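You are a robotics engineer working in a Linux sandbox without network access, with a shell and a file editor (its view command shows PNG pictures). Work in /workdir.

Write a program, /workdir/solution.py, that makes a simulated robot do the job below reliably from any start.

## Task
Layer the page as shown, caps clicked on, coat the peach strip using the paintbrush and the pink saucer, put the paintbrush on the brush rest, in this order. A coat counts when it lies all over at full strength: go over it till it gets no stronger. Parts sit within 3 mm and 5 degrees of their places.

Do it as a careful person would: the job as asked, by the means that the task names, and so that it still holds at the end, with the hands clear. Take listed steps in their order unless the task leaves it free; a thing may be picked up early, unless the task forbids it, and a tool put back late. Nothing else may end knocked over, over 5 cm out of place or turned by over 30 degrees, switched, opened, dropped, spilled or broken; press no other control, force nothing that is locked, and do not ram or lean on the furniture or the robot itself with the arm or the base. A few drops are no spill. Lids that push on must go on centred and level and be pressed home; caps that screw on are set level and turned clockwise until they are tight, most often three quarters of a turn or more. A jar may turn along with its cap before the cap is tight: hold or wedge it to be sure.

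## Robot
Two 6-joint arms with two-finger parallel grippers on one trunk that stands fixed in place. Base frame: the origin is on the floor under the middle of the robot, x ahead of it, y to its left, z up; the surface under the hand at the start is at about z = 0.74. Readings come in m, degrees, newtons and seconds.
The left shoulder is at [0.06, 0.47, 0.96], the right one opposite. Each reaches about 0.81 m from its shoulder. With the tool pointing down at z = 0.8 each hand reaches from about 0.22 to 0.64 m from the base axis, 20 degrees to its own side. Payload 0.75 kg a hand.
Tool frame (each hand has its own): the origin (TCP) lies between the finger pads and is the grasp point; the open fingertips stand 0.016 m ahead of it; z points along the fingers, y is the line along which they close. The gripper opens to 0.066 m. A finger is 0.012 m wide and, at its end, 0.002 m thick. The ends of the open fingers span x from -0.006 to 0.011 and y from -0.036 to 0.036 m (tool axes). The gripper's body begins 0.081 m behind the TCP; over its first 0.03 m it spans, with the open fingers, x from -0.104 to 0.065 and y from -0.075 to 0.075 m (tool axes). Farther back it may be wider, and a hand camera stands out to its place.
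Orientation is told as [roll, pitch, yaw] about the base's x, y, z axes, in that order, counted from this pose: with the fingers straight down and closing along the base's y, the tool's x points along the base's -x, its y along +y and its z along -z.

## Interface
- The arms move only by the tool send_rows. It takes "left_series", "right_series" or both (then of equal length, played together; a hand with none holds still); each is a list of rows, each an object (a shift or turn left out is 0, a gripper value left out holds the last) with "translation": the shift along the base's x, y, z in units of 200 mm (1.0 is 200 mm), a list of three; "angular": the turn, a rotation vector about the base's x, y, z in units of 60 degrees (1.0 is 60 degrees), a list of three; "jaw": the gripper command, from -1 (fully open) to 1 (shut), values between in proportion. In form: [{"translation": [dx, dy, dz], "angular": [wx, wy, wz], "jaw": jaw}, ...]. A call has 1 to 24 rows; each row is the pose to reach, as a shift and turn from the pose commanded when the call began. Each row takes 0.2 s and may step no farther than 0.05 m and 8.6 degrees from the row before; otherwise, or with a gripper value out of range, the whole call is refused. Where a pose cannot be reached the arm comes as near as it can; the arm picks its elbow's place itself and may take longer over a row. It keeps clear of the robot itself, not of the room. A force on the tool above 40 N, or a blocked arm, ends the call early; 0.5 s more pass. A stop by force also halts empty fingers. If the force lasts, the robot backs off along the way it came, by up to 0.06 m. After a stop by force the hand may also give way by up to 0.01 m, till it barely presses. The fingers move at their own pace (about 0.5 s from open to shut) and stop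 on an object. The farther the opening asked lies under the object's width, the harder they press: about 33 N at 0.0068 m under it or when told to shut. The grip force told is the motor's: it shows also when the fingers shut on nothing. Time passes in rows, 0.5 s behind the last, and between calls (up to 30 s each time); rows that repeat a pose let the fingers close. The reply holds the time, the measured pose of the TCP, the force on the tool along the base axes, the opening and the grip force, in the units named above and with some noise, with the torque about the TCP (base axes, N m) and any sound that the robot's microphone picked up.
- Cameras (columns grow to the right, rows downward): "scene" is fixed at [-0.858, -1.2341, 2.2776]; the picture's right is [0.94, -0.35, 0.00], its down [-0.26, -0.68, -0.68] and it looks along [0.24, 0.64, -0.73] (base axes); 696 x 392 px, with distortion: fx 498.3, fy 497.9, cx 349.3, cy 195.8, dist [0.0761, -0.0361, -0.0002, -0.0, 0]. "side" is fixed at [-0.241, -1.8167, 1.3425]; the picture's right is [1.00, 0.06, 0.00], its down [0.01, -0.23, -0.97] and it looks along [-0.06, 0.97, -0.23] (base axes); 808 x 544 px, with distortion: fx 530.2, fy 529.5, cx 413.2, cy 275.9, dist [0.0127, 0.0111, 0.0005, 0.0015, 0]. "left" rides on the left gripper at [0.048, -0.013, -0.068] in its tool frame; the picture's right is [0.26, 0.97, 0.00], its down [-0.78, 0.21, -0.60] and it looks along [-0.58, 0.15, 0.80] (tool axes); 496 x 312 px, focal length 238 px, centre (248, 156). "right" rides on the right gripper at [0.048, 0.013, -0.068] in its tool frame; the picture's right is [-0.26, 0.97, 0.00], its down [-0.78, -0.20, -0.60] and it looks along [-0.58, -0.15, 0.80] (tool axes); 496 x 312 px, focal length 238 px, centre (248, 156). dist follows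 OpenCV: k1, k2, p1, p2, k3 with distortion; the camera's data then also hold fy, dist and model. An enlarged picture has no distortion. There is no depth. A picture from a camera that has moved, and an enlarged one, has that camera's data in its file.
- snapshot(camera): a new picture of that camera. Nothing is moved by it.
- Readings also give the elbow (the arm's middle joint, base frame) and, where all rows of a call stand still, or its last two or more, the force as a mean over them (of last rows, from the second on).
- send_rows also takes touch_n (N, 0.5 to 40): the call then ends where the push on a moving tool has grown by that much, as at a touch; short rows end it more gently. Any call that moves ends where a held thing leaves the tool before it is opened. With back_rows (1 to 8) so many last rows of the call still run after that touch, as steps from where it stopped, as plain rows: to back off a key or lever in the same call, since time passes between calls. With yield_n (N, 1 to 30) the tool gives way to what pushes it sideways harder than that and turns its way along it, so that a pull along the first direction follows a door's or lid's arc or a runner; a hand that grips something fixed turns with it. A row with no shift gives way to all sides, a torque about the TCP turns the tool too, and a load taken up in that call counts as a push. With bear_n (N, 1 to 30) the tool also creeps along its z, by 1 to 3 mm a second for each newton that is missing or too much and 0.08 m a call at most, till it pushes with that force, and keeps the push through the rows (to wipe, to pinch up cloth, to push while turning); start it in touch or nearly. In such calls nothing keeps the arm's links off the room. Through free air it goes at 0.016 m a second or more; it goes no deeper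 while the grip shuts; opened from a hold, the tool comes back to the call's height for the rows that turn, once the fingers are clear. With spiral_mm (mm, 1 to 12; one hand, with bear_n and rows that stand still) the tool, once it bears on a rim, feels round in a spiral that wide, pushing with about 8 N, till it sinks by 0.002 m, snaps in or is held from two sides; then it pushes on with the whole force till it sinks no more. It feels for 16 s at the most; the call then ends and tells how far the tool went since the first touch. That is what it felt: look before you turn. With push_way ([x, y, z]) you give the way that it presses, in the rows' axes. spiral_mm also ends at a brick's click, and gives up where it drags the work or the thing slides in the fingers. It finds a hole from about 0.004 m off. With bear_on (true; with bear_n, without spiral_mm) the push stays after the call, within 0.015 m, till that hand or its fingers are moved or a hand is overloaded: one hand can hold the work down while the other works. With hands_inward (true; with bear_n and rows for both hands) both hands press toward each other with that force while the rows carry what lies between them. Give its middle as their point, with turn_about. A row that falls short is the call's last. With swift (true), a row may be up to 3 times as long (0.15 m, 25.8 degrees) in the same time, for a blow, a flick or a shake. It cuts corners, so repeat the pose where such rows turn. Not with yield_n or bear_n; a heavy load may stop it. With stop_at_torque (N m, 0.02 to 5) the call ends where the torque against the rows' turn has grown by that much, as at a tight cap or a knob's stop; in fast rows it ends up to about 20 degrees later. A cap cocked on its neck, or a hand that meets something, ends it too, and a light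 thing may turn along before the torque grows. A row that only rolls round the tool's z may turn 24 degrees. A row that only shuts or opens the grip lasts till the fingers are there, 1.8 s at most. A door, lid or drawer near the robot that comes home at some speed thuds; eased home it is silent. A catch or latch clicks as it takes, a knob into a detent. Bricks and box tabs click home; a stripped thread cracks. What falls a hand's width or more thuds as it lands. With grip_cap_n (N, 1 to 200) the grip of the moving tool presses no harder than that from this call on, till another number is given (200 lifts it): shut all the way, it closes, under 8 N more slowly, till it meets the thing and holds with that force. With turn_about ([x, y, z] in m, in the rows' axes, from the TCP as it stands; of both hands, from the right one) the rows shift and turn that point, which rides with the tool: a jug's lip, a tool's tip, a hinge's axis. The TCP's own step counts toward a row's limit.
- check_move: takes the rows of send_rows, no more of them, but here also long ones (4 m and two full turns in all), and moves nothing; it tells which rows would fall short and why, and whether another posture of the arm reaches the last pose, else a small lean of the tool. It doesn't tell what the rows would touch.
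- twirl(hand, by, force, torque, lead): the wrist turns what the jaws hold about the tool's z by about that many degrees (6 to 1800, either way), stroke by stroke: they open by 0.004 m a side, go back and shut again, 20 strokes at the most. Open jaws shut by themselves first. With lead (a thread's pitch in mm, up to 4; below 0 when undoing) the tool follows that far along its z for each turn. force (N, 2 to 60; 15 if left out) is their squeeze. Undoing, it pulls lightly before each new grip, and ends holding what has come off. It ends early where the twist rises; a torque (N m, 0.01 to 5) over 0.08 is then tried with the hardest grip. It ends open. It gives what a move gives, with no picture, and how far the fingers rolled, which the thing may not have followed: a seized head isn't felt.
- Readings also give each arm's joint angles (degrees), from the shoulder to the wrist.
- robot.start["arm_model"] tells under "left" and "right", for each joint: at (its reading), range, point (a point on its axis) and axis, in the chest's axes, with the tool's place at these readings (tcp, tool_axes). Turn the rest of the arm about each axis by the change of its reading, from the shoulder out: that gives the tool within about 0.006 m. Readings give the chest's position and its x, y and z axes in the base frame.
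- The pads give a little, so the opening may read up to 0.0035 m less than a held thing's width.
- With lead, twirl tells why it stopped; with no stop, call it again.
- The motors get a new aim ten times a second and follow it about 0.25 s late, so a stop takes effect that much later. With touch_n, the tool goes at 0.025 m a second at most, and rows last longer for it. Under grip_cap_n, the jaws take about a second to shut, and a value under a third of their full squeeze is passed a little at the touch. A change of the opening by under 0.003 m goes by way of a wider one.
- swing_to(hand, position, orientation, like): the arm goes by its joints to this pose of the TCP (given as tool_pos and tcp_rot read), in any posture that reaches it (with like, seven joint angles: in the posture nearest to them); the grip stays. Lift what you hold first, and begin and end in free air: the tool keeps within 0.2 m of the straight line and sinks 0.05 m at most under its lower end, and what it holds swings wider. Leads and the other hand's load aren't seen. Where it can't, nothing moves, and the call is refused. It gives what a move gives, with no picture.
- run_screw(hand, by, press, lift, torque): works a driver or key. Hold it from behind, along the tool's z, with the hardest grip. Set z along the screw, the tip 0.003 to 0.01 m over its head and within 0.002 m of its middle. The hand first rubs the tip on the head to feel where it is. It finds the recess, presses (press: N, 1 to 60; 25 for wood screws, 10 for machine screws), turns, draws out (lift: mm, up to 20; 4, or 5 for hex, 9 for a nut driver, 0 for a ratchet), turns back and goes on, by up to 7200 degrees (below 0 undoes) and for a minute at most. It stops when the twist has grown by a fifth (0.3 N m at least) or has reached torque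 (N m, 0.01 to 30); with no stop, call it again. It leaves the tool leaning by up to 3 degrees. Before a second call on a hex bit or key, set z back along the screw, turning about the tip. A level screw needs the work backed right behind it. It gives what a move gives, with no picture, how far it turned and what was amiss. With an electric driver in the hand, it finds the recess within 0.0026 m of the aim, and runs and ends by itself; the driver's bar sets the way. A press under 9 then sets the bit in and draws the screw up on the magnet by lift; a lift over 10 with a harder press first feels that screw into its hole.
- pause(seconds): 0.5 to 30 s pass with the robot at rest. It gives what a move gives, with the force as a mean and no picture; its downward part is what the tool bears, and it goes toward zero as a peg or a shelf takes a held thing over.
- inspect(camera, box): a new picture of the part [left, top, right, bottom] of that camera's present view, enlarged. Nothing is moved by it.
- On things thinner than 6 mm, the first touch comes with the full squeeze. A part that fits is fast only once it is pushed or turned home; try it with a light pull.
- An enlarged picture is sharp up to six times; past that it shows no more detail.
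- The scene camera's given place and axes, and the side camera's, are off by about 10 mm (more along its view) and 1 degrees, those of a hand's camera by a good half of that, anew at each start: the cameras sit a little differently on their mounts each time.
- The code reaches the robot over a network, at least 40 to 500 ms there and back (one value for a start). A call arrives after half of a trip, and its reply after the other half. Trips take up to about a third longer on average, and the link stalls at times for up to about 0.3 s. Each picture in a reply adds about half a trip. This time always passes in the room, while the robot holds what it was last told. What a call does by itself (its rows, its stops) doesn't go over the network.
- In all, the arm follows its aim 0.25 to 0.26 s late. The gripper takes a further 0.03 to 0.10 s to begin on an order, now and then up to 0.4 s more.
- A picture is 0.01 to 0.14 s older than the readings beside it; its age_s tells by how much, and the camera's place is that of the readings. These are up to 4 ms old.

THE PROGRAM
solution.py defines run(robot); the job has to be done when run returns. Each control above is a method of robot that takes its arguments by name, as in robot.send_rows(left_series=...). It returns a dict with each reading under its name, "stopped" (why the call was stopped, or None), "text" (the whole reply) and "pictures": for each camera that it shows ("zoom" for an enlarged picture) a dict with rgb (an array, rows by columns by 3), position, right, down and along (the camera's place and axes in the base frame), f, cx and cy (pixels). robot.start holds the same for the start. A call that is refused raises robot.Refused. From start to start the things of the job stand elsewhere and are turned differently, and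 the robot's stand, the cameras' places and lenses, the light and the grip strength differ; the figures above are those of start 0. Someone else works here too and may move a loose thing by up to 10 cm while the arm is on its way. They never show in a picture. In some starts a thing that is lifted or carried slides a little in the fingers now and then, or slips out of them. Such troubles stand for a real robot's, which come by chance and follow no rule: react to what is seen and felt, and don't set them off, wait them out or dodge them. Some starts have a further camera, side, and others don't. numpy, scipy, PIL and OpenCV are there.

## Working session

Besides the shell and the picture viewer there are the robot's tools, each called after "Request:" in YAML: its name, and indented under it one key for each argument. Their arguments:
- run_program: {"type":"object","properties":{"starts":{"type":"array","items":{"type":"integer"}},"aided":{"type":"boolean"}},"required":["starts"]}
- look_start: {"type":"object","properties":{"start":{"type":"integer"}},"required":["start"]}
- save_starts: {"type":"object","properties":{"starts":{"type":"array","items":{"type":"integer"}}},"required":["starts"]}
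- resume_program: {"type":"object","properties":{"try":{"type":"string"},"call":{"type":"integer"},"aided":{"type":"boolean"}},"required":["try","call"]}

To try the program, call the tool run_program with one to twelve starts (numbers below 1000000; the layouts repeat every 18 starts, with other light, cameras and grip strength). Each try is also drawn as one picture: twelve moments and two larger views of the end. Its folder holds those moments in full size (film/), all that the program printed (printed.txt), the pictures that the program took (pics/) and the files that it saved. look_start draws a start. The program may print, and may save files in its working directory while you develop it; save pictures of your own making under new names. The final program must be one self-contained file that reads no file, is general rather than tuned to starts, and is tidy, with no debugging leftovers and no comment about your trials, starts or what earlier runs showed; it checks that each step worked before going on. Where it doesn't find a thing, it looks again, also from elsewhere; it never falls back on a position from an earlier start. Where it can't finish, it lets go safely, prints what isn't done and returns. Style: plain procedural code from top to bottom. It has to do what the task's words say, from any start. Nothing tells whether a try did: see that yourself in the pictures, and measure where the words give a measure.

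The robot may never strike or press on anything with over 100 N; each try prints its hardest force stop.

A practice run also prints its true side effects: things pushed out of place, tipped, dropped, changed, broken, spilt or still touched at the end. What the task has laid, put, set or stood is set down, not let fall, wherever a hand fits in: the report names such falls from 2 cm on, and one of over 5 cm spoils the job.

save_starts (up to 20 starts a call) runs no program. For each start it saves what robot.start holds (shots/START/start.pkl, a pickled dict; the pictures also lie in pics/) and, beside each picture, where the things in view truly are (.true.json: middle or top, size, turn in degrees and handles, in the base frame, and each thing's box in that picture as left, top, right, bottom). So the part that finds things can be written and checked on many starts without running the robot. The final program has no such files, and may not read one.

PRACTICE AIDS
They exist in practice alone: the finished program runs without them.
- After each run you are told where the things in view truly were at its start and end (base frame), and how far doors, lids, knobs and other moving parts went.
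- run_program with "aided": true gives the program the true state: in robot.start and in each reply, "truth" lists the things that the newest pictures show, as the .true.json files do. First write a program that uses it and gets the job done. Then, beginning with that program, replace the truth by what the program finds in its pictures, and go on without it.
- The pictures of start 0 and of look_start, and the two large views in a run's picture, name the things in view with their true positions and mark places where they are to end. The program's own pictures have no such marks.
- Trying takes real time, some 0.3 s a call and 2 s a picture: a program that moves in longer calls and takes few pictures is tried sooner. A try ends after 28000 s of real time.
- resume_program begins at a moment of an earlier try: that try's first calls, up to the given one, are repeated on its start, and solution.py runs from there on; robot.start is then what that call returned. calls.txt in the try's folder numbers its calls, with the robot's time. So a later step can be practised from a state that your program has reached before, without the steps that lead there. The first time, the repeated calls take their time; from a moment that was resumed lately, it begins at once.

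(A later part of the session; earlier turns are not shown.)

Request:
resume_program:
  try: "012_start0"
  call: 42

```text
start 0: the program ran to its end; ended at 288 s after 196 calls; force stops 0; side effects: none; picture: runs/021_start0/film.png
truly, at the start (base frame, m): blue strip middle [0.44, 0.275, 0.763], turned -90.0 degrees; blue strip middle [0.44, -0.1, 0.763], turned -90.0 degrees; black strip middle [0.44, 0.355, 0.763], turned -90.0 degrees; black strip middle [0.44, 0.425, 0.763], turned -90.0 degrees; peach strip middle [0.44, 0.188, 0.763], turned -90.0 degrees; post cap middle [0.461, -0.264, 0.755], turned 53.0 degrees; post cap middle [0.576, -0.062, 0.755], turned -141.0 degrees; post cap middle [0.283, 0.088, 0.747], turned 86.0 degrees; post cap middle [0.49, -0.226, 0.755], turned -106.0 degrees; post cap middle [0.407, -0.405, 0.746], turned 103.0 degrees; paintbrush middle [0.514, -0.193, 0.769], turned 171.0 degrees; pink saucer middle [0.496, -0.38, 0.753], turned 12.0 degrees; brush rest top [0.415, -0.185, 0.765], turned 90.0 degrees; paintbrush bristles middle [0.41, -0.177, 0.773], turned to 0.1 degrees (shut -45.0, open 45.0); journal with brass posts middle [0.44, 0.05, 0.765], turned -90.0 degrees; brown work board middle [0.44, 0.05, 0.755], turned -90.0 degrees
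truly, at the end (base frame, m): blue strip middle [0.44, 0.275, 0.763], turned -90.0 degrees; blue strip middle [0.44, -0.1, 0.763], turned -90.0 degrees; black strip middle [0.44, 0.355, 0.763], turned -90.0 degrees; black strip middle [0.44, 0.425, 0.763], turned -90.0 degrees; peach strip middle [0.44, 0.188, 0.763], turned -90.0 degrees; post cap middle [0.461, -0.264, 0.755], turned 53.0 degrees; post cap middle [0.576, -0.062, 0.755], turned -141.0 degrees; post cap middle [0.283, 0.088, 0.747], turned 86.0 degrees; post cap middle [0.49, -0.226, 0.755], turned -106.0 degrees; post cap middle [0.407, -0.405, 0.746], turned 103.0 degrees; paintbrush middle [0.514, -0.193, 0.769], turned 171.0 degrees; pink saucer middle [0.496, -0.38, 0.753], turned 12.0 degrees; brush rest top [0.415, -0.185, 0.765], turned 90.0 degrees; journal with brass posts middle [0.44, 0.05, 0.765], turned -90.0 degrees; brown work board middle [0.44, 0.05, 0.755], turned -90.0 degrees; paintbrush bristles middle [0.41, -0.177, 0.773], turned to 0.1 degrees (shut -45.0, open 45.0)
truly, parts that move: paintbrush bristles turns from -45 (shut) to 45 (open) degrees: 0.1 at the start, 0.1 to 0.1 on the way, 0.1 at the end
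0.6 1
[[ 1.4  0.8  0.9  0.8  0.5  0.5 -1.3 -1.4 -1.2 -0.8 -0.8 -0.8]
 [ 1.7  2.4  1.8  2.9  2.7  0.8 -1.6 -1.9 -1.7 -2.9 -2.8 -0.6]
 [ 1.2  0.5  0.5  0.5  0.5  0.5 -0.4 -0.5 -0.5 -0.5 -0.5 -0.5]
 [ 3.   2.1  1.   0.6  0.7  0.3 -1.2 -1.6 -1.4 -1.4 -0.4 -0.5]
 [ 4.2  1.4  2.7  1.1  0.6  0.5 -2.8 -1.4 -2.6 -0.6 -0.1 -0.4]
 [ 1.7  1.9  0.6  0.4  0.3  0.6 -2.6 -3.2 -0.2 -0.6 -0.6 -0.6]
 [ 0.5  0.6  1.6  1.5  0.6  0.5 -1.  -1.1 -1.7 -0.9 -0.5 -0.4]]
0.6 1
[[ 2.8  3.4  2.2  2.2  1.4  0.9 -1.2 -2.5 -1.9 -2.1 -1.4 -0.8]
 [ 3.4  1.2  0.7  0.6  0.6  0.4 -1.8 -0.3 -0.2 -0.2 -0.3 -0.4]
 [ 1.3  1.1  1.   0.5  0.1  0.3 -0.3 -0.2 -0.2 -1.2 -0.7 -0.7]
 [ 3.2  1.4  1.4  0.9  2.4  1.7 -1.3 -1.8 -0.8 -0.8 -2.  -1.5]
 [ 0.8  1.8  1.   1.8  1.   0.3 -3.2 -2.4 -1.7 -1.6 -0.3 -0.2]
 [ 3.   1.   2.   1.7  0.6  0.7 -1.3 -0.6 -1.2 -0.  -0.3 -0.5]
 [ 2.5  0.6  1.6  1.9  1.2  0.6 -2.  -0.9 -2.  -0.4 -0.6 -0.6]]
0.3 0.8
[[ 0.7  1.3  1.4  0.6  0.6  0.5 -1.7 -1.9 -1.7 -0.5 -0.5 -0.5]
 [ 1.5  1.3  1.   1.1  0.2  0.8 -3.  -0.7 -0.7 -0.7 -1.  -0.1]
 [ 2.2  1.4  1.3  0.7  0.6  2.3 -1.  -0.9 -0.9 -0.3 -0.4 -1.8]
 [ 1.8  1.6  2.1  1.9  1.7  1.6 -1.4 -3.4 -3.3 -3.2 -1.4 -1.5]
 [ 2.5  0.9  1.1  1.6  1.7  1.7 -5.4 -0.5 -0.5 -1.5 -1.6 -1.4]
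 [ 2.7  1.2  0.8  1.1  0.5  0.4 -2.9 -2.5 -0.8 -0.5 -0.8 -0.8]
 [ 0.9  0.9  0.8  0.7  0.3  0.3 -2.  -0.7 -0.8 -0.7 -0.4 -0.3]]
0.3 0.8
[[ 2.6  0.3  0.3  0.3  0.3  1.4 -4.7 -2.  -0.6 -0.5 -0.3 -1.7]
 [ 4.4  0.3  2.1  0.4  1.1  1.2 -0.7 -1.2 -1.8 -1.1 -1.4 -1.4]
 [ 2.2  0.7  0.7  0.6  2.4  0.9 -1.4 -1.2 -0.4 -0.2 -0.2 -0.9]
 [ 2.5  2.   1.5  2.   1.4  1.4 -4.2 -3.8 -2.4 -3.5 -1.7 -1.1]
 [ 2.   1.9  1.1  1.1  1.8  1.1 -1.2 -1.3 -0.9 -1.3 -0.8 -0.9]
 [ 2.6  1.3  0.9  1.2  1.3  0.4 -0.3 -0.4 -0.6 -0.1 -0.1 -0.6]
 [ 1.8  2.9  0.8  1.3  1.3  1.  -8.6 -6.7 -1.1 -1.8 -1.9 -0.5]]
```

```bash
cd /workdir; ls; ls src dev runs; wc -l src/*.py dev/*.py; cat src/10_geometry.py src/20_arm.py
```

```text
dev
pics
runs
shots
solution.py
src
start0
view
dev:
an0.py
an1.py
an10.py
an2.py
an3.py
an4.py
an5.py
an6.py
an7.py
an8.py
an9.py
base0.py
cal0.pkl
cal0x.pkl
e1.py
e2.py
e3.py
e4.py
e5.py
hooks.py
lib.py
mk.sh
mont.py
plot.py
t1.py
t2.py
t3.py
t4.py
t5.py
t6.py
x1.py
x2.py
x3.py

runs:
002_start0
004_start0
005_start0
006_start0
007_start0
008_start0
008_start5
009_start5
010_start0
011_start0
012_start0
013_start0
014_start0
015_start0
016_start0
017_start0
018_start0
019_start0
020_start0
021_start0

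src:
10_geometry.py
20_arm.py
30_vision.py
40_calibration.py
  100 src/10_geometry.py
  188 src/20_arm.py
  208 src/30_vision.py
  120 src/40_calibration.py
   75 dev/an0.py
   25 dev/an1.py
   24 dev/an10.py
   18 dev/an2.py
   24 dev/an3.py
   23 dev/an4.py
   20 dev/an5.py
   21 dev/an6.py
   49 dev/an7.py
   57 dev/an8.py
   11 dev/an9.py
   70 dev/base0.py
   26 dev/e1.py
   49 dev/e2.py
   18 dev/e3.py
   19 dev/e4.py
   36 dev/e5.py
   42 dev/hooks.py
   24 dev/lib.py
   17 dev/mont.py
    9 dev/plot.py
   23 dev/t1.py
   11 dev/t2.py
   11 dev/t3.py
   20 dev/t4.py
    3 dev/t5.py
   12 dev/t6.py
   19 dev/x1.py
   24 dev/x2.py
   23 dev/x3.py
 1419 total
"""Layer the journal page, cap its posts, coat the peach strip and lay the brush on its rest.

Places are kept in the board's frame: its origin lies on the table under the middle of the page,
x runs along the strips, away from the robot, and z up. Each arm finds this frame, and the errors
of its own joints and camera, by fitting known outlines to the pictures of its hand camera.
"""
import cv2
import numpy as np
from scipy.ndimage import map_coordinates
from scipy.spatial.transform import Rotation

MM = 0.001
DEG = np.pi / 180
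UP = np.array([0.0, 0.0, 1.0])


class Record:
    """Named values."""

    def __init__(self, **values):
        vars(self).update(values)


class Trouble(Exception):
    """A step can't be done."""


# ---------------------------------------------------------------- geometry

def rx(a):
    return np.array([[1, 0, 0], [0, np.cos(a), -np.sin(a)], [0, np.sin(a), np.cos(a)]])


def ry(a):
    return np.array([[np.cos(a), 0, np.sin(a)], [0, 1, 0], [-np.sin(a), 0, np.cos(a)]])


def rz(a):
    return np.array([[np.cos(a), -np.sin(a), 0], [np.sin(a), np.cos(a), 0], [0, 0, 1]])


def turn(vector):
    return cv2.Rodrigues(np.array(vector, float))[0]


def turn_vector(rotation):
    return Rotation.from_matrix(rotation).as_rotvec()


def pose(place=(0, 0, 0), rotation=np.eye(3)):
    result = np.eye(4)
    result[:3, :3], result[:3, 3] = rotation, place
    return result


def inverse(frame):
    return pose(-frame[:3, 3] @ frame[:3, :3], frame[:3, :3].T)


def carry(frame, points):
    return np.asarray(points) @ frame[:3, :3].T + frame[:3, 3]


def shifted(frame, by):
    return pose(frame[:3, 3] + by, frame[:3, :3])


def nudge(six):
    return pose(six[:3], turn(six[3:]))


def difference(a, b):
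    """The shift and turn from pose a to pose b, in a's axes."""
    step = inverse(a) @ b
    return np.r_[step[:3, 3], turn_vector(step[:3, :3])]


def between(a, b, step, step_turn):
    """Poses on the straight way from a (left out) to b."""
    shift, vector = b[:3, 3] - a[:3, 3], turn_vector(b[:3, :3] @ a[:3, :3].T)
    count = int(max(norm(shift) / step, norm(vector) / step_turn)) + 1
    return [pose(a[:3, 3] + shift * t, turn(vector * t) @ a[:3, :3]) for t in np.arange(1, count + 1) / count]


def norm(vectors):
    return np.linalg.norm(vectors, axis=-1)


def spread(shift_mm, turn_deg):
    """Uncertainty of a pose, as six numbers."""
    return np.r_[np.ones(3) * shift_mm * MM, np.ones(3) * turn_deg * DEG]


def heading(frame):
    return np.arctan2(frame[1, 0], frame[0, 0])


def wrap(angle, period=2 * np.pi):
    return (angle + period / 2) % period - period / 2


# ---------------------------------------------------------------- the arms

TABLE_HEIGHT = 0.74
DOWN = np.diag([-1.0, 1.0, -1.0])
FLANGE = np.array([[0.0, 0, 1], [0, 1, 0], [-1, 0, 0]])
UPPER_ARM, FOREARM, HAND = np.hypot(0.3, 0.06), 0.3, 0.1998
LONGEST = 0.597
ELBOW_BEND = np.arctan2(0.06, 0.3)
JOINT_LOW = np.array([-170, -98, 15, -150, 14, -168]) * DEG
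JOINT_HIGH = np.array([170, 66, 170, 150, 120, 168]) * DEG
FRICTION = np.array([0.17, 0.8, 0.3, 0.15, 0.2, 0.2]) * DEG
CLOSE_ENOUGH = np.array([0.04, 0.06, 0.06, 0.1, 0.1, 0.1]) * DEG
WIDEST = 0.066

world = Record()


def hand_pose(place, yaw=0.0, pitch=0.0):
    """Fingers down, closing across the heading yaw, and leaning toward that heading by pitch."""
    return pose(place, rz(yaw) @ ry(-pitch) @ DOWN)


def forward(side, q):
    """The tool's pose as seen from the shoulder."""
    base = rz(side * q[0])
    forearm = base @ ry(q[1] + q[2] - np.pi / 2)
    tool = forearm @ rx(side * q[3]) @ ry(q[4]) @ rx(side * q[5]) @ FLANGE
    return pose(base @ ry(q[1]) @ [0.06, 0, 0.3] + forearm[:, 0] * FOREARM + tool[:, 2] * HAND, tool)


def backward(side, tool):
    """Joint angles for a pose as seen from the shoulder; out of reach, the elbow comes out straight."""
    wrist = tool[:3, 3] - HAND * tool[:3, 2]
    bend = np.arccos(np.clip((wrist @ wrist - UPPER_ARM ** 2 - FOREARM ** 2) / (2 * UPPER_ARM * FOREARM), -1, 1))
    swing = np.arctan2(wrist[1], wrist[0])
    lean = np.arctan2(np.hypot(*wrist[:2]), wrist[2]) - ELBOW_BEND
    lean -= np.arctan2(FOREARM * np.sin(bend), UPPER_ARM + FOREARM * np.cos(bend))
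    rest = (rz(swing) @ ry(lean + bend + ELBOW_BEND - np.pi / 2)).T @ tool[:3, :3] @ FLANGE.T
    return np.array([side * swing, lean, bend + ELBOW_BEND, side * np.arctan2(rest[1, 0], -rest[2, 0]),
                     np.arccos(np.clip(rest[0, 0], -1, 1)), side * np.arctan2(rest[0, 1], rest[0, 2])])


def make_arm(name, side):
    along = np.array([-0.5762, -0.153 * side, 0.8029])
    right = np.array([-0.2561 * side, 0.9667, -0.0015])
    axes = Rotation.from_matrix(np.array([right, np.cross(along, right), along]).T).as_matrix()
    told_mount = pose([0.0475, 0.0128 * side, -0.0679 - 0.0003 * side], axes)
    base = np.array([0.06, -0.47 * side, 0.96])
    return Record(name=name, side=side, base=base, told_mount=told_mount, mount=told_mount,
                  offsets=np.zeros(6), shoulder=base - TABLE_HEIGHT * UP, sightings=[], command=None,
                  seen_mount=None, jaw=WIDEST, focal=238.0)


def told_pose(arm):
    angles = world.reply[arm.name + "_tcp_rot"]
    return pose(world.reply[arm.name + "_tool_pos"], Rotation.from_euler("xyz", angles, degrees=True).as_matrix() @ DOWN)


def told_joints(arm):
    return backward(arm.side, shifted(told_pose(arm), -arm.base))


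def tool_at(arm, q):
    """Where the tool truly is at these joint readings."""
    return shifted(forward(arm.side, q + arm.offsets), arm.shoulder)


def joints_for(arm, tool):
    return backward(arm.side, shifted(tool, -arm.shoulder)) - arm.offsets


def where(arm):
    return tool_at(arm, told_joints(arm))


def opening(arm):
    return world.reply[arm.name + "_gripper_width"]


def slack(arm, tool):
    """How far the joints are from their limits at this pose; negative where it can't be reached."""
    q = joints_for(arm, tool)
    wrist = norm(tool[:3, 3] - HAND * tool[:3, 2] - arm.shoulder)
    return min((q - JOINT_LOW).min(), (JOINT_HIGH - q).min(), (LONGEST - wrist) * 10)


def command_for(arm, q, way=0):
    """The command that brings the joints to q against their sag and their friction, moving that way."""
    upper, fore = np.sin(q[1] + ELBOW_BEND), np.sin(q[1] + q[2])
    sag = np.array([0, -0.6 * upper - 0.85 * fore, -0.5 * fore, 0, -0.15, 0]) * DEG
    return shifted(forward(arm.side, q + sag + way * FRICTION), arm.base)


def swing(arm, q):
    """Go to these joint readings by an absolute move, after which the command is known exactly."""
    command = command_for(arm, q)
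    angles = Rotation.from_matrix(command[:3, :3] @ DOWN).as_euler("xyz", degrees=True)
    world.reply = world.robot.swing_to(hand=arm.name, position=command[:3, 3].tolist(), orientation=angles.tolist(),
                                       like=np.insert(q / DEG, 2, 0).tolist())
    arm.command = command


def send(arm, commands, **options):
    """Play these commands as rows. Returns False where the robot stopped short."""
    rows = []
    for command in commands:
        rows += between(rows[-1] if rows else arm.command, command, 0.048, 8.3 * DEG)
    for first in range(0, len(rows), 24):
        part = rows[first:first + 24]
        series = [{"translation": ((row[:3, 3] - arm.command[:3, 3]) / 0.2).tolist(),
                   "angular": (turn_vector(row[:3, :3] @ arm.command[:3, :3].T) / (60 * DEG)).tolist(),
                   "jaw": 1 - 2 * arm.jaw / WIDEST} for row in part]
        world.reply = world.robot.send_rows(**{arm.name + "_series": series}, **options)
        arm.command = part[-1]
        if world.reply["stopped"]:
            swing(arm, told_joints(arm))
            return False
    return True


def follow(arm, path, **options):
    """Run through these joint readings, one to a row, and come to rest at the last."""
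    commands, last, way = [], told_joints(arm), np.zeros(6)
    for q in path:
        way = np.where(abs(q - last) > 0.02 * DEG, np.sign(q - last), way)
        commands.append(command_for(arm, q, way))
        last = q
    return send(arm, commands + [commands[-1], command_for(arm, last)], **options)


def move(arm, *goals, step=0.03, **options):
    """Move the tool through these poses along straight lines."""
    path, last = [], where(arm)
    for goal in goals:
        path += [joints_for(arm, tool) for tool in between(last, goal, step, 6 * DEG)]
        last = goal
    return follow(arm, path, **options)


def travel(arm, goal, height=0.09, step=0.04):
    """Go to goal by way of that height, turning the joints evenly while up there."""
    start = where(arm)
    ends = [within_reach(arm, shifted(end, max(0, height - end[2, 3]) * UP)) for end in (start, goal)]
    first, last = (joints_for(arm, end) for end in ends)
    path = [joints_for(arm, tool) for tool in between(start, ends[0], step, 6 * DEG)]
    level = min(end[2, 3] for end in ends)
    for t in np.linspace(0, 1, 200)[1:]:
        tool, before = tool_at(arm, first + t * (last - first)), tool_at(arm, path[-1])
        tool = within_reach(arm, shifted(tool, max(0, level - tool[2, 3]) * UP))
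        gap = difference(before, tool)
        if t == 1 or norm(gap[:3]) > 0.85 * step or norm(gap[3:]) > 6.5 * DEG:
            path.append(joints_for(arm, tool))
    return follow(arm, path + [joints_for(arm, tool) for tool in between(ends[1], goal, step, 6 * DEG)])


def within_reach(arm, tool):
    """The pose, drawn toward the shoulder if the arm is too short for it."""
    wrist = tool[:3, 3] - HAND * tool[:3, 2] - arm.shoulder
    most = np.sqrt(max(LONGEST ** 2 - wrist[2] ** 2, 0.01))
    return shifted(tool, wrist * [1, 1, 0] * min(0, most / norm(wrist[:2]) - 1))


def park(arm):
    rest = hand_pose(arm.shoulder + [0.24, 0.02 * arm.side, 0.02])
    if norm(where(arm)[:3, 3] - rest[:3, 3]) > 0.03:
        travel(arm, rest, 0.16)


def settle(arm, goal, within=0.7 * MM, points=((0, 0, 0),), tries=6):
    """Correct the joints till these points of the tool are that near to their places."""
    wanted, extra, before = joints_for(arm, goal), np.zeros(6), np.zeros(6)
    for _ in range(tries):
        if norm(carry(where(arm), points) - carry(goal, points)).max() < within:
            break
        q = told_joints(arm)
        way = np.sign(wanted - q) * (abs(wanted - q) > CLOSE_ENOUGH)
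        extra = np.where(way * before > 0, extra + 0.7 * (wanted - q), 0).clip(-FRICTION, FRICTION)
        target, before = np.where(way != 0, wanted, q), way
        send(arm, [command_for(arm, target + extra, way)] * 3 + [command_for(arm, target)])
    return norm(carry(where(arm), points) - carry(goal, points)).max()


def set_jaw(arm, width, force=None):
    arm.jaw = float(np.clip(width, 0, WIDEST))
    send(arm, [arm.command], **({"grip_cap_n": force} if force else {}))
    return opening(arm)
```

```bash
cd /workdir; cat src/30_vision.py src/40_calibration.py
```

```text
# ---------------------------------------------------------------- shapes

BOARD_TOP, PAGE_TOP, LAYER = 0.009, 0.021, 0.004
POST_X, POST_Y = 0.086, 0.040
STRIP_LENGTH = 0.2
STRIP_WIDTH = {"blue": 0.056, "black": 0.036, "peach": 0.058}
SUPPLY = (("blue", -0.15), ("blue", 0.225), ("black", 0.305), ("black", 0.375), ("peach", 0.138))
FINGER_TIP = np.array([[-1.2, 0, 16], [-1.2, 2, 16], [8.4, 0, 16], [8.4, 1.6, 16]]) * MM
FINGER_WAIST = np.array([[-11.4, 2.8, -12], [-11.4, 12, -12], [13.9, 2.8, -12], [13.9, 14.1, -12]]) * MM
FINGER_ROOT = np.array([[-21, 4, -36], [-21, 24, -36], [19.5, 4, -36], [19.5, 25, -36],
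                        [-28, 4, -56], [-28, 27, -56], [26, 4, -56], [26, 27, -56]]) * MM
CUES = {"page": (0, 0, 0.7), "board": (-0.8, -0.8, 1.0), "blue": (-0.8, 0, 0.8), "peach": (0.9, 0, -0.35),
        "black": (-1.0, 0, 0.4), "brass": (0.6, 0, -1.1), "finger": (-0.4, -0.4, -0.2)}
FLAT = ("blue", "black", "peach")


def block(size):
    """Points along the level edges of a box that stands on its origin."""
    along = np.linspace(-0.5, 0.5, 2 + int(max(size) / 0.05))
    ring = [(a, b) for t in along for a, b in ((t, -0.5), (t, 0.5), (-0.5, t), (0.5, t))]
    return np.array([(a, b, z) for a, b in ring for z in (0, 1)]) * size


def turned(profile, sides=24):
    """Points of a round thing, from pairs of radius and height."""
    angles = np.arange(sides) * 2 * np.pi / sides
    return np.array([(r * np.cos(a), r * np.sin(a), z) for r, z in profile for a in angles])


def body(kind, frame, points, **more):
    return Record(kind=kind, pose=frame, points=points, **more)


def finger_points(width, side, *parts):
    return (np.vstack(parts) + [0, width / 2, 0]) * [1, side, 1]


def lay_out_board():
    world.board = body("board", pose(), block((0.3, 0.84, BOARD_TOP)))
    world.page = body("page", pose([0, -0.0015, PAGE_TOP]), block((0.21, 0.143, 0)))
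    world.strips = [body(kind, pose([0, y, PAGE_TOP]), block((STRIP_LENGTH, STRIP_WIDTH[kind], LAYER)), laid=False)
                    for kind, y in SUPPLY]


# ---------------------------------------------------------------- pictures

def view_of(arm, picture):
    axes = Rotation.from_matrix(np.array([picture["right"], picture["down"], picture["along"]]).T).as_matrix()
    told = pose(picture["position"], axes) @ inverse(arm.told_mount)
    rgb = cv2.GaussianBlur(picture["rgb"].astype(np.float32), (0, 0), 0.7)
    view = Record(arm=arm, rgb=rgb, f=picture["f"], centre=np.array([picture["cx"], picture["cy"]]) - 0.5,
                  q=backward(arm.side, shifted(told, -arm.base)), width=opening(arm))
    return place_view(view)


def place_view(view):
    """Work out where the camera was, and what its own fingers hide."""
    view.tool = tool_at(view.arm, view.q)
    view.eye = view.tool @ view.arm.mount
    hidden = np.zeros(view.rgb.shape[:2], np.uint8)
    for side in (-1, 1):
        for parts in ((FINGER_TIP, FINGER_WAIST), (FINGER_WAIST, FINGER_ROOT)):
            fill(hidden, view, carry(view.tool, finger_points(view.width, side, *parts)))
    view.fingers = cv2.dilate(hidden, np.ones((7, 7))) > 0
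    return view


def look(arm, at=None, span=0.1):
    """A picture of the hand's camera; with at, one enlarged to show that span around that place."""
    if at is None:
        reply = world.robot.snapshot(camera=arm.name)
    else:
        seen = carry(inverse(where(arm) @ arm.mount), at)
        half = np.clip(arm.focal * span / seen[2], 84, 496) / 2 * np.array([1, 312 / 496])
        middle = np.clip(arm.focal * seen[:2] / seen[2] + [248, 156], half, [496, 312] - half)
        reply = world.robot.inspect(camera=arm.name, box=[int(v) for v in np.r_[middle - half, middle + half]])
    return view_of(arm, next(iter(reply["pictures"].values())))


def project(view, points):
    seen = carry(inverse(view.eye), points)
    return view.f * seen[..., :2] / np.maximum(seen[..., 2:], MM) + view.centre


def depth(view, points):
    return (np.asarray(points) - view.eye[:3, 3]) @ view.eye[:3, 2]


def in_picture(view, pixels, margin=1):
    return ((pixels >= margin) & (pixels <= np.array(view.rgb.shape[1::-1]) - 1 - margin)).all(-1)


def sample(image, pixels, order=1):
    return map_coordinates(image, [pixels[..., 1], pixels[..., 0]], order=order, mode="nearest")


def fill(mask, view, points):
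    points = points[depth(view, points) > 0.008]
    if len(points) > 2:
        cv2.fillConvexPoly(mask, cv2.convexHull(project(view, points).round().astype(np.int32)), 1)
    return mask


def from_above(view, xs, ys, height):
    """The picture spread on a level grid (rows along x), and where it shows that level."""
    grid = np.dstack([*np.meshgrid(xs, ys, indexing="ij"), np.full((len(xs), len(ys)), height)])
    pixels = project(view, grid).astype(np.float32)
    shown = in_picture(view, pixels) & (depth(view, grid) > 0.02) & ~sample(view.fingers, pixels, 0)
    return cv2.remap(view.rgb, pixels[..., 0], pixels[..., 1], cv2.INTER_LINEAR), shown


def outline(view, points, spacing):
    """Points along the silhouette of a convex thing, with their pixels and outward normals."""
    points = points[depth(view, points) > 0.015]
    if len(points) < 4:
        return np.zeros((0, 3)), np.zeros((0, 2)), np.zeros((0, 2))
    ring = cv2.convexHull(project(view, points).astype(np.float32), returnPoints=False)[:, 0]
    corners = points[np.r_[ring, ring[0]]]
    pixels, depths = project(view, corners), depth(view, corners)
    sides = np.diff(pixels, axis=0)
    run = np.r_[0, np.cumsum(norm(sides))]
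    at = np.arange(spacing / 2, run[-1], spacing)
    i = np.searchsorted(run, at) - 1
    t = ((at - run[i]) / norm(sides)[i])[:, None]
    deep = t * depths[i, None] / (t * depths[i, None] + (1 - t) * depths[i + 1, None])
    found = pixels[i] + t * sides[i]
    keep = in_picture(view, found, 3)
    normals = sides[i, ::-1] * [1, -1] / norm(sides)[i, None]
    return (corners[i] + deep * (corners[i + 1] - corners[i]))[keep], found[keep], normals[keep]


def behind(view, points, things):
    """Which of these points lie behind the box around one of the things."""
    hidden = np.zeros(len(points), bool)
    for thing in things:
        into = inverse(thing.pose)
        eye = carry(into, view.eye[:3, 3])
        rays = carry(into, points) - eye + 1e-9
        bounds = np.array([thing.points.min(0) - [MM, MM, 0], thing.points.max(0) + [MM, MM, 0]])
        cuts = (bounds[:, None] - eye) / rays
        enter, leave = cuts.min(0).max(1), cuts.max(0).min(1)
        hidden |= (enter < leave) & (enter < 1 - 0.7 * MM / norm(rays)) & (leave > 0)
    return hidden


def trace(view, thing, frame, reach, covers):
    """Seek the thing's edges within reach (pixels) of its silhouette at that pose.

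    Returns the silhouette's points, the pixels found for them, their normals and how many were sought.
    """
    points, pixels, normals = outline(view, carry(frame, thing.points), 4)
    if thing.kind == "finger":
        free = carry(inverse(frame), points)[:, 2] > FINGER_WAIST[0, 2] + 2 * MM
    else:
        back = carry(thing.pose @ inverse(frame), points)
        free = ~sample(view.fingers, pixels, 0) & ~behind(view, back, [c for c in covers if c is not thing])
    if thing.kind in FLAT:
        rise = thing.points[:, 2].max() - carry(inverse(frame), points)[:, 2:]
        free &= ((pixels - project(view, points + rise * frame[:3, 2])) * normals).sum(1) < 1
    points, pixels, normals = points[free], pixels[free], normals[free]
    steps = np.arange(-reach - 1, reach + 1.1, 0.5)
    cue = sample(view.rgb @ np.float32(CUES[thing.kind]), pixels[:, None] + steps[:, None] * normals[:, None])
    cue = np.maximum.accumulate(cue[:, ::-1], axis=1)[:, ::-1]
    drop = cue[:, :-2] - cue[:, 2:]
    best = drop.argmax(1) if len(drop) else np.zeros(0, int)
    i = np.flatnonzero((best > 0) & (best < drop.shape[1] - 1) & (drop.max(1, initial=0) > 4))
    before, peak, after = (drop[i, best[i] + k] for k in (-1, 0, 1))
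    out = steps[best[i] + 1] + 0.25 * (before - after) / (before - 2 * peak + after - 1e-6)
    return points[i], pixels[i] + out[:, None] * normals[i], normals[i], len(points)


def align(pairs, frame, doubt, reach, covers=()):
    """Move things as one, about frame and within doubt, till their outlines fit; pairs holds (view, thing).

    Returns the move, its information matrix, the number of edge points that fit and their share.
    """
    moved = np.eye(4)
    for reach in [reach] + [r for r in (30, 20, 13, 9, 6, 4, 3, 2) if r <= reach]:
        traces = [(view, *trace(view, thing, moved @ thing.pose, reach, covers)) for view, thing in pairs]
        traces = [(view, carry(inverse(moved), points), *rest) for view, points, *rest in traces]
        for _ in range(4):
            misses, slopes, now = [], [], moved @ frame
            for view, points, pixels, normals, _ in traces:
                points = carry(moved, points)
                shown = project(view, points)
                inward = -((shown - view.centre) * normals).sum(1, keepdims=True)
                pull = np.hstack([view.f * normals, inward]) / depth(view, points)[:, None]
                pull = pull @ view.eye[:3, :3].T @ now[:3, :3]
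                misses.append(((pixels - shown) * normals).sum(1))
                slopes.append(np.hstack([pull, np.cross(carry(inverse(now), points), pull)]))
            misses, slopes = np.concatenate(misses), np.vstack(slopes)
            weights = 1 / (1 + (misses / (0.3 + reach / 6)) ** 2)
            information = slopes.T @ (slopes * weights[:, None])
            step = np.linalg.solve(information + np.diag(doubt ** -2),
                                   slopes.T @ (weights * misses) - difference(frame, now) / doubt ** 2)
            moved = now @ nudge(step) @ inverse(frame)
    fitting = int((abs(misses) < 1).sum())
    return Record(moved=moved, information=information, count=fitting,
                  share=fitting / max(1, sum(found[-1] for found in traces)))


def locate(views, thing, doubt, reach, covers=()):
    """Fit one thing to the views; the result also holds its pose."""
    fit = align([(view, thing) for view in views], thing.pose, doubt, reach, covers)
    fit.pose = fit.moved @ thing.pose
    return fit


# ---------------------------------------------------------------- calibration

TOUR = {"left": ((-0.14, 0.25, 0.20, 0, -10), (-0.13, 0.10, 0.13, 35, 5), (-0.07, 0.14, 0.13, -50, 15),
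                 (0.0, 0.04, 0.22, -25, 0), (-0.08, 0.02, 0.12, -45, 30), (-0.12, 0.02, 0.11, 0, 5)),
        "right": ((-0.13, -0.05, 0.22, 10, -12), (-0.13, -0.06, 0.11, -20, 5), (-0.07, -0.07, 0.12, 50, 25),
                  (0.03, -0.12, 0.22, 25, -5), (0.04, -0.36, 0.24, 10, -12), (-0.13, -0.31, 0.24, 0, -12))}


def find_board(view):
    """Match the pattern of page and strips to the view. Returns the move from where it was expected."""
    cell = 0.005
    xs, ys = np.arange(-0.4, 0.9, cell), np.arange(-0.9, 0.9, cell)
    top, shown = from_above(view, xs, ys, PAGE_TOP)
    red, green, blue = cv2.split(cv2.blur(top, (3, 3)))
    level = np.median(green[shown]) if shown.any() else 128
    classes = np.dstack([blue - red > 8, (blue > level) & (abs(red - blue) < 0.16 * red),
                         (green < level) & (red > blue) & (red < 1.75 * blue)])
    classes = ((classes - 0.4) * shown[..., None]).astype(np.float32)
    best = (-np.inf, None)
    for yaw in np.arange(-18, 19, 3) * DEG:
        pattern = np.zeros((110, 190, 3), np.float32)
        layers = [(world.board, (0, 0, 0.4)), (world.page, (0, 1, 0))]
        for thing, weight in layers + [(s, (2 * (s.kind == "blue"), 0, 0)) for s in world.strips]:
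            cells = carry(pose(rotation=rz(yaw)) @ thing.pose, thing.points)[:, 1::-1] / cell + [95, 55]
            cv2.fillConvexPoly(pattern, cv2.convexHull(cells.round().astype(np.int32)), weight)
        _, score, _, (column, row) = cv2.minMaxLoc(cv2.matchTemplate(classes, pattern, cv2.TM_CCORR))
        if score > best[0]:
            best = (score, pose([xs[row + 55], ys[column + 95], 0], rz(yaw)))
    return best[1]


def landmarks():
    return [world.board, world.page] + [strip for strip in world.strips if strip.kind != "black"]


def sight(view, reach=6, doubt=spread(3, 1), least=60):
    """Find the camera's true pose from the landmarks, and calibrate the arm anew with it."""
    fit = align([(view, thing) for thing in landmarks()], view.eye, doubt, reach, landmarks() + world.strips)
    if fit.count < least or fit.share < 0.35:
        return False
    unsure = np.linalg.inv(fit.information / 4 + np.diag(doubt ** -2))
    view.arm.sightings.append((view.q, inverse(fit.moved) @ view.eye, unsure))
    calibrate(view.arm)
    place_view(view)
    return True


def calibrate(arm):
    """Fit the joints' offsets, the shoulder's place and the camera's mount to all sightings, the newest above all."""
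    weights = [np.linalg.inv(np.linalg.cholesky(unsure + np.diag(spread(0.5, 0.12) ** 2)))
               for _, _, unsure in arm.sightings[:-1]]
    weights.append(np.linalg.inv(np.linalg.cholesky(arm.sightings[-1][2] + np.diag(spread(0.15, 0.06) ** 2))))
    height = arm.base[2] - TABLE_HEIGHT

    seen_mount, mount_weight = arm.seen_mount

    def misses(x):
        mount = seen_mount @ nudge(x[9:])
        found = [weight @ difference(eye, shifted(forward(arm.side, q + x[:6]), x[6:9]) @ mount)
                 for (q, eye, _), weight in zip(arm.sightings, weights)]
        return np.r_[np.concatenate(found), x[:6] / (3 * DEG), (x[8] - height) / 0.005, mount_weight @ x[9:]]

    x, trust = np.r_[arm.offsets, arm.shoulder, difference(seen_mount, arm.mount)], np.ones(6 * len(weights) + 13)
    for _ in range(6):
        now = misses(x)
        slopes = np.array([misses(x + step) - now for step in np.eye(len(x)) * 1e-5]).T / 1e-5
        step = np.linalg.lstsq(slopes * trust[:, None], -now * trust, rcond=None)[0]
        x = x + step
        trust[:-13] = np.repeat((1 + (misses(x)[:-13].reshape(-1, 6) ** 2).sum(1) / 20) ** -0.5, 6)
        if abs(step).max() < 1e-4 and trust.min() > 0.7:
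            break
    arm.offsets, arm.shoulder, arm.mount = x[:6], x[6:9], seen_mount @ nudge(x[9:])


def fit_mount(arm, views):
    """Find where the camera sits on the hand from the outlines of the fingers at several openings."""
    best = None
    for shift in np.vstack([np.zeros(3), np.eye(3), -np.eye(3)]) * 8 * MM:
        arm.mount = shifted(arm.told_mount, shift)
        pairs = [(place_view(view), body("finger", view.tool, finger_points(view.width, side, FINGER_TIP, FINGER_WAIST)))
                 for view in views for side in (-1, 1)]
        fit = align(pairs, views[0].eye, spread(8, 0.7), 30)
        if best is None or fit.count > best[0].count:
            best = (fit, inverse(views[0].tool) @ inverse(fit.moved) @ views[0].eye)
        if fit.share > 0.85:
            break
    fit, arm.mount = best
    arm.seen_mount = (arm.mount, np.linalg.cholesky(fit.information + np.diag(spread(8, 0.7) ** -2)).T)
    return fit.share > 0.7


def find_self(arm, view):
    """A sighting for an arm that isn't calibrated yet."""
    if arm.sightings and sight(view, 13, spread(20, 3), 80):
        return True
    view.eye = inverse(find_board(view)) @ view.eye
    return sight(view, 13, spread(30, 6), 100)


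def calibrate_arm(arm):
    """Find the board and the arm's own errors. Returns the views taken on the way."""
    for ahead, across in ((0.27, 0.42), (0.33, 0.42), (0.27, 0.28), (0.33, 0.55), (0.22, 0.5)):
        travel(arm, hand_pose(arm.shoulder + [ahead, across * arm.side, 0.0]), 0.2)
        views = []
        for width in (0.012, 0.038, WIDEST):
            set_jaw(arm, width)
            views.append(look(arm))
        if fit_mount(arm, views) and find_self(arm, place_view(views[-1])):
            break
    else:
        raise Trouble("the %s camera doesn't find the board" % arm.name)
    views = views[-1:]
    for x, y, z, yaw, pitch in TOUR[arm.name]:
        travel(arm, within_reach(arm, hand_pose([x, y, z], yaw * DEG, pitch * DEG)))
        views.append(look(arm))
        find_self(arm, views[-1])
    if len(arm.sightings) < 4:
        raise Trouble("the %s camera loses sight of the board" % arm.name)
    return [place_view(view) for view in views]
```

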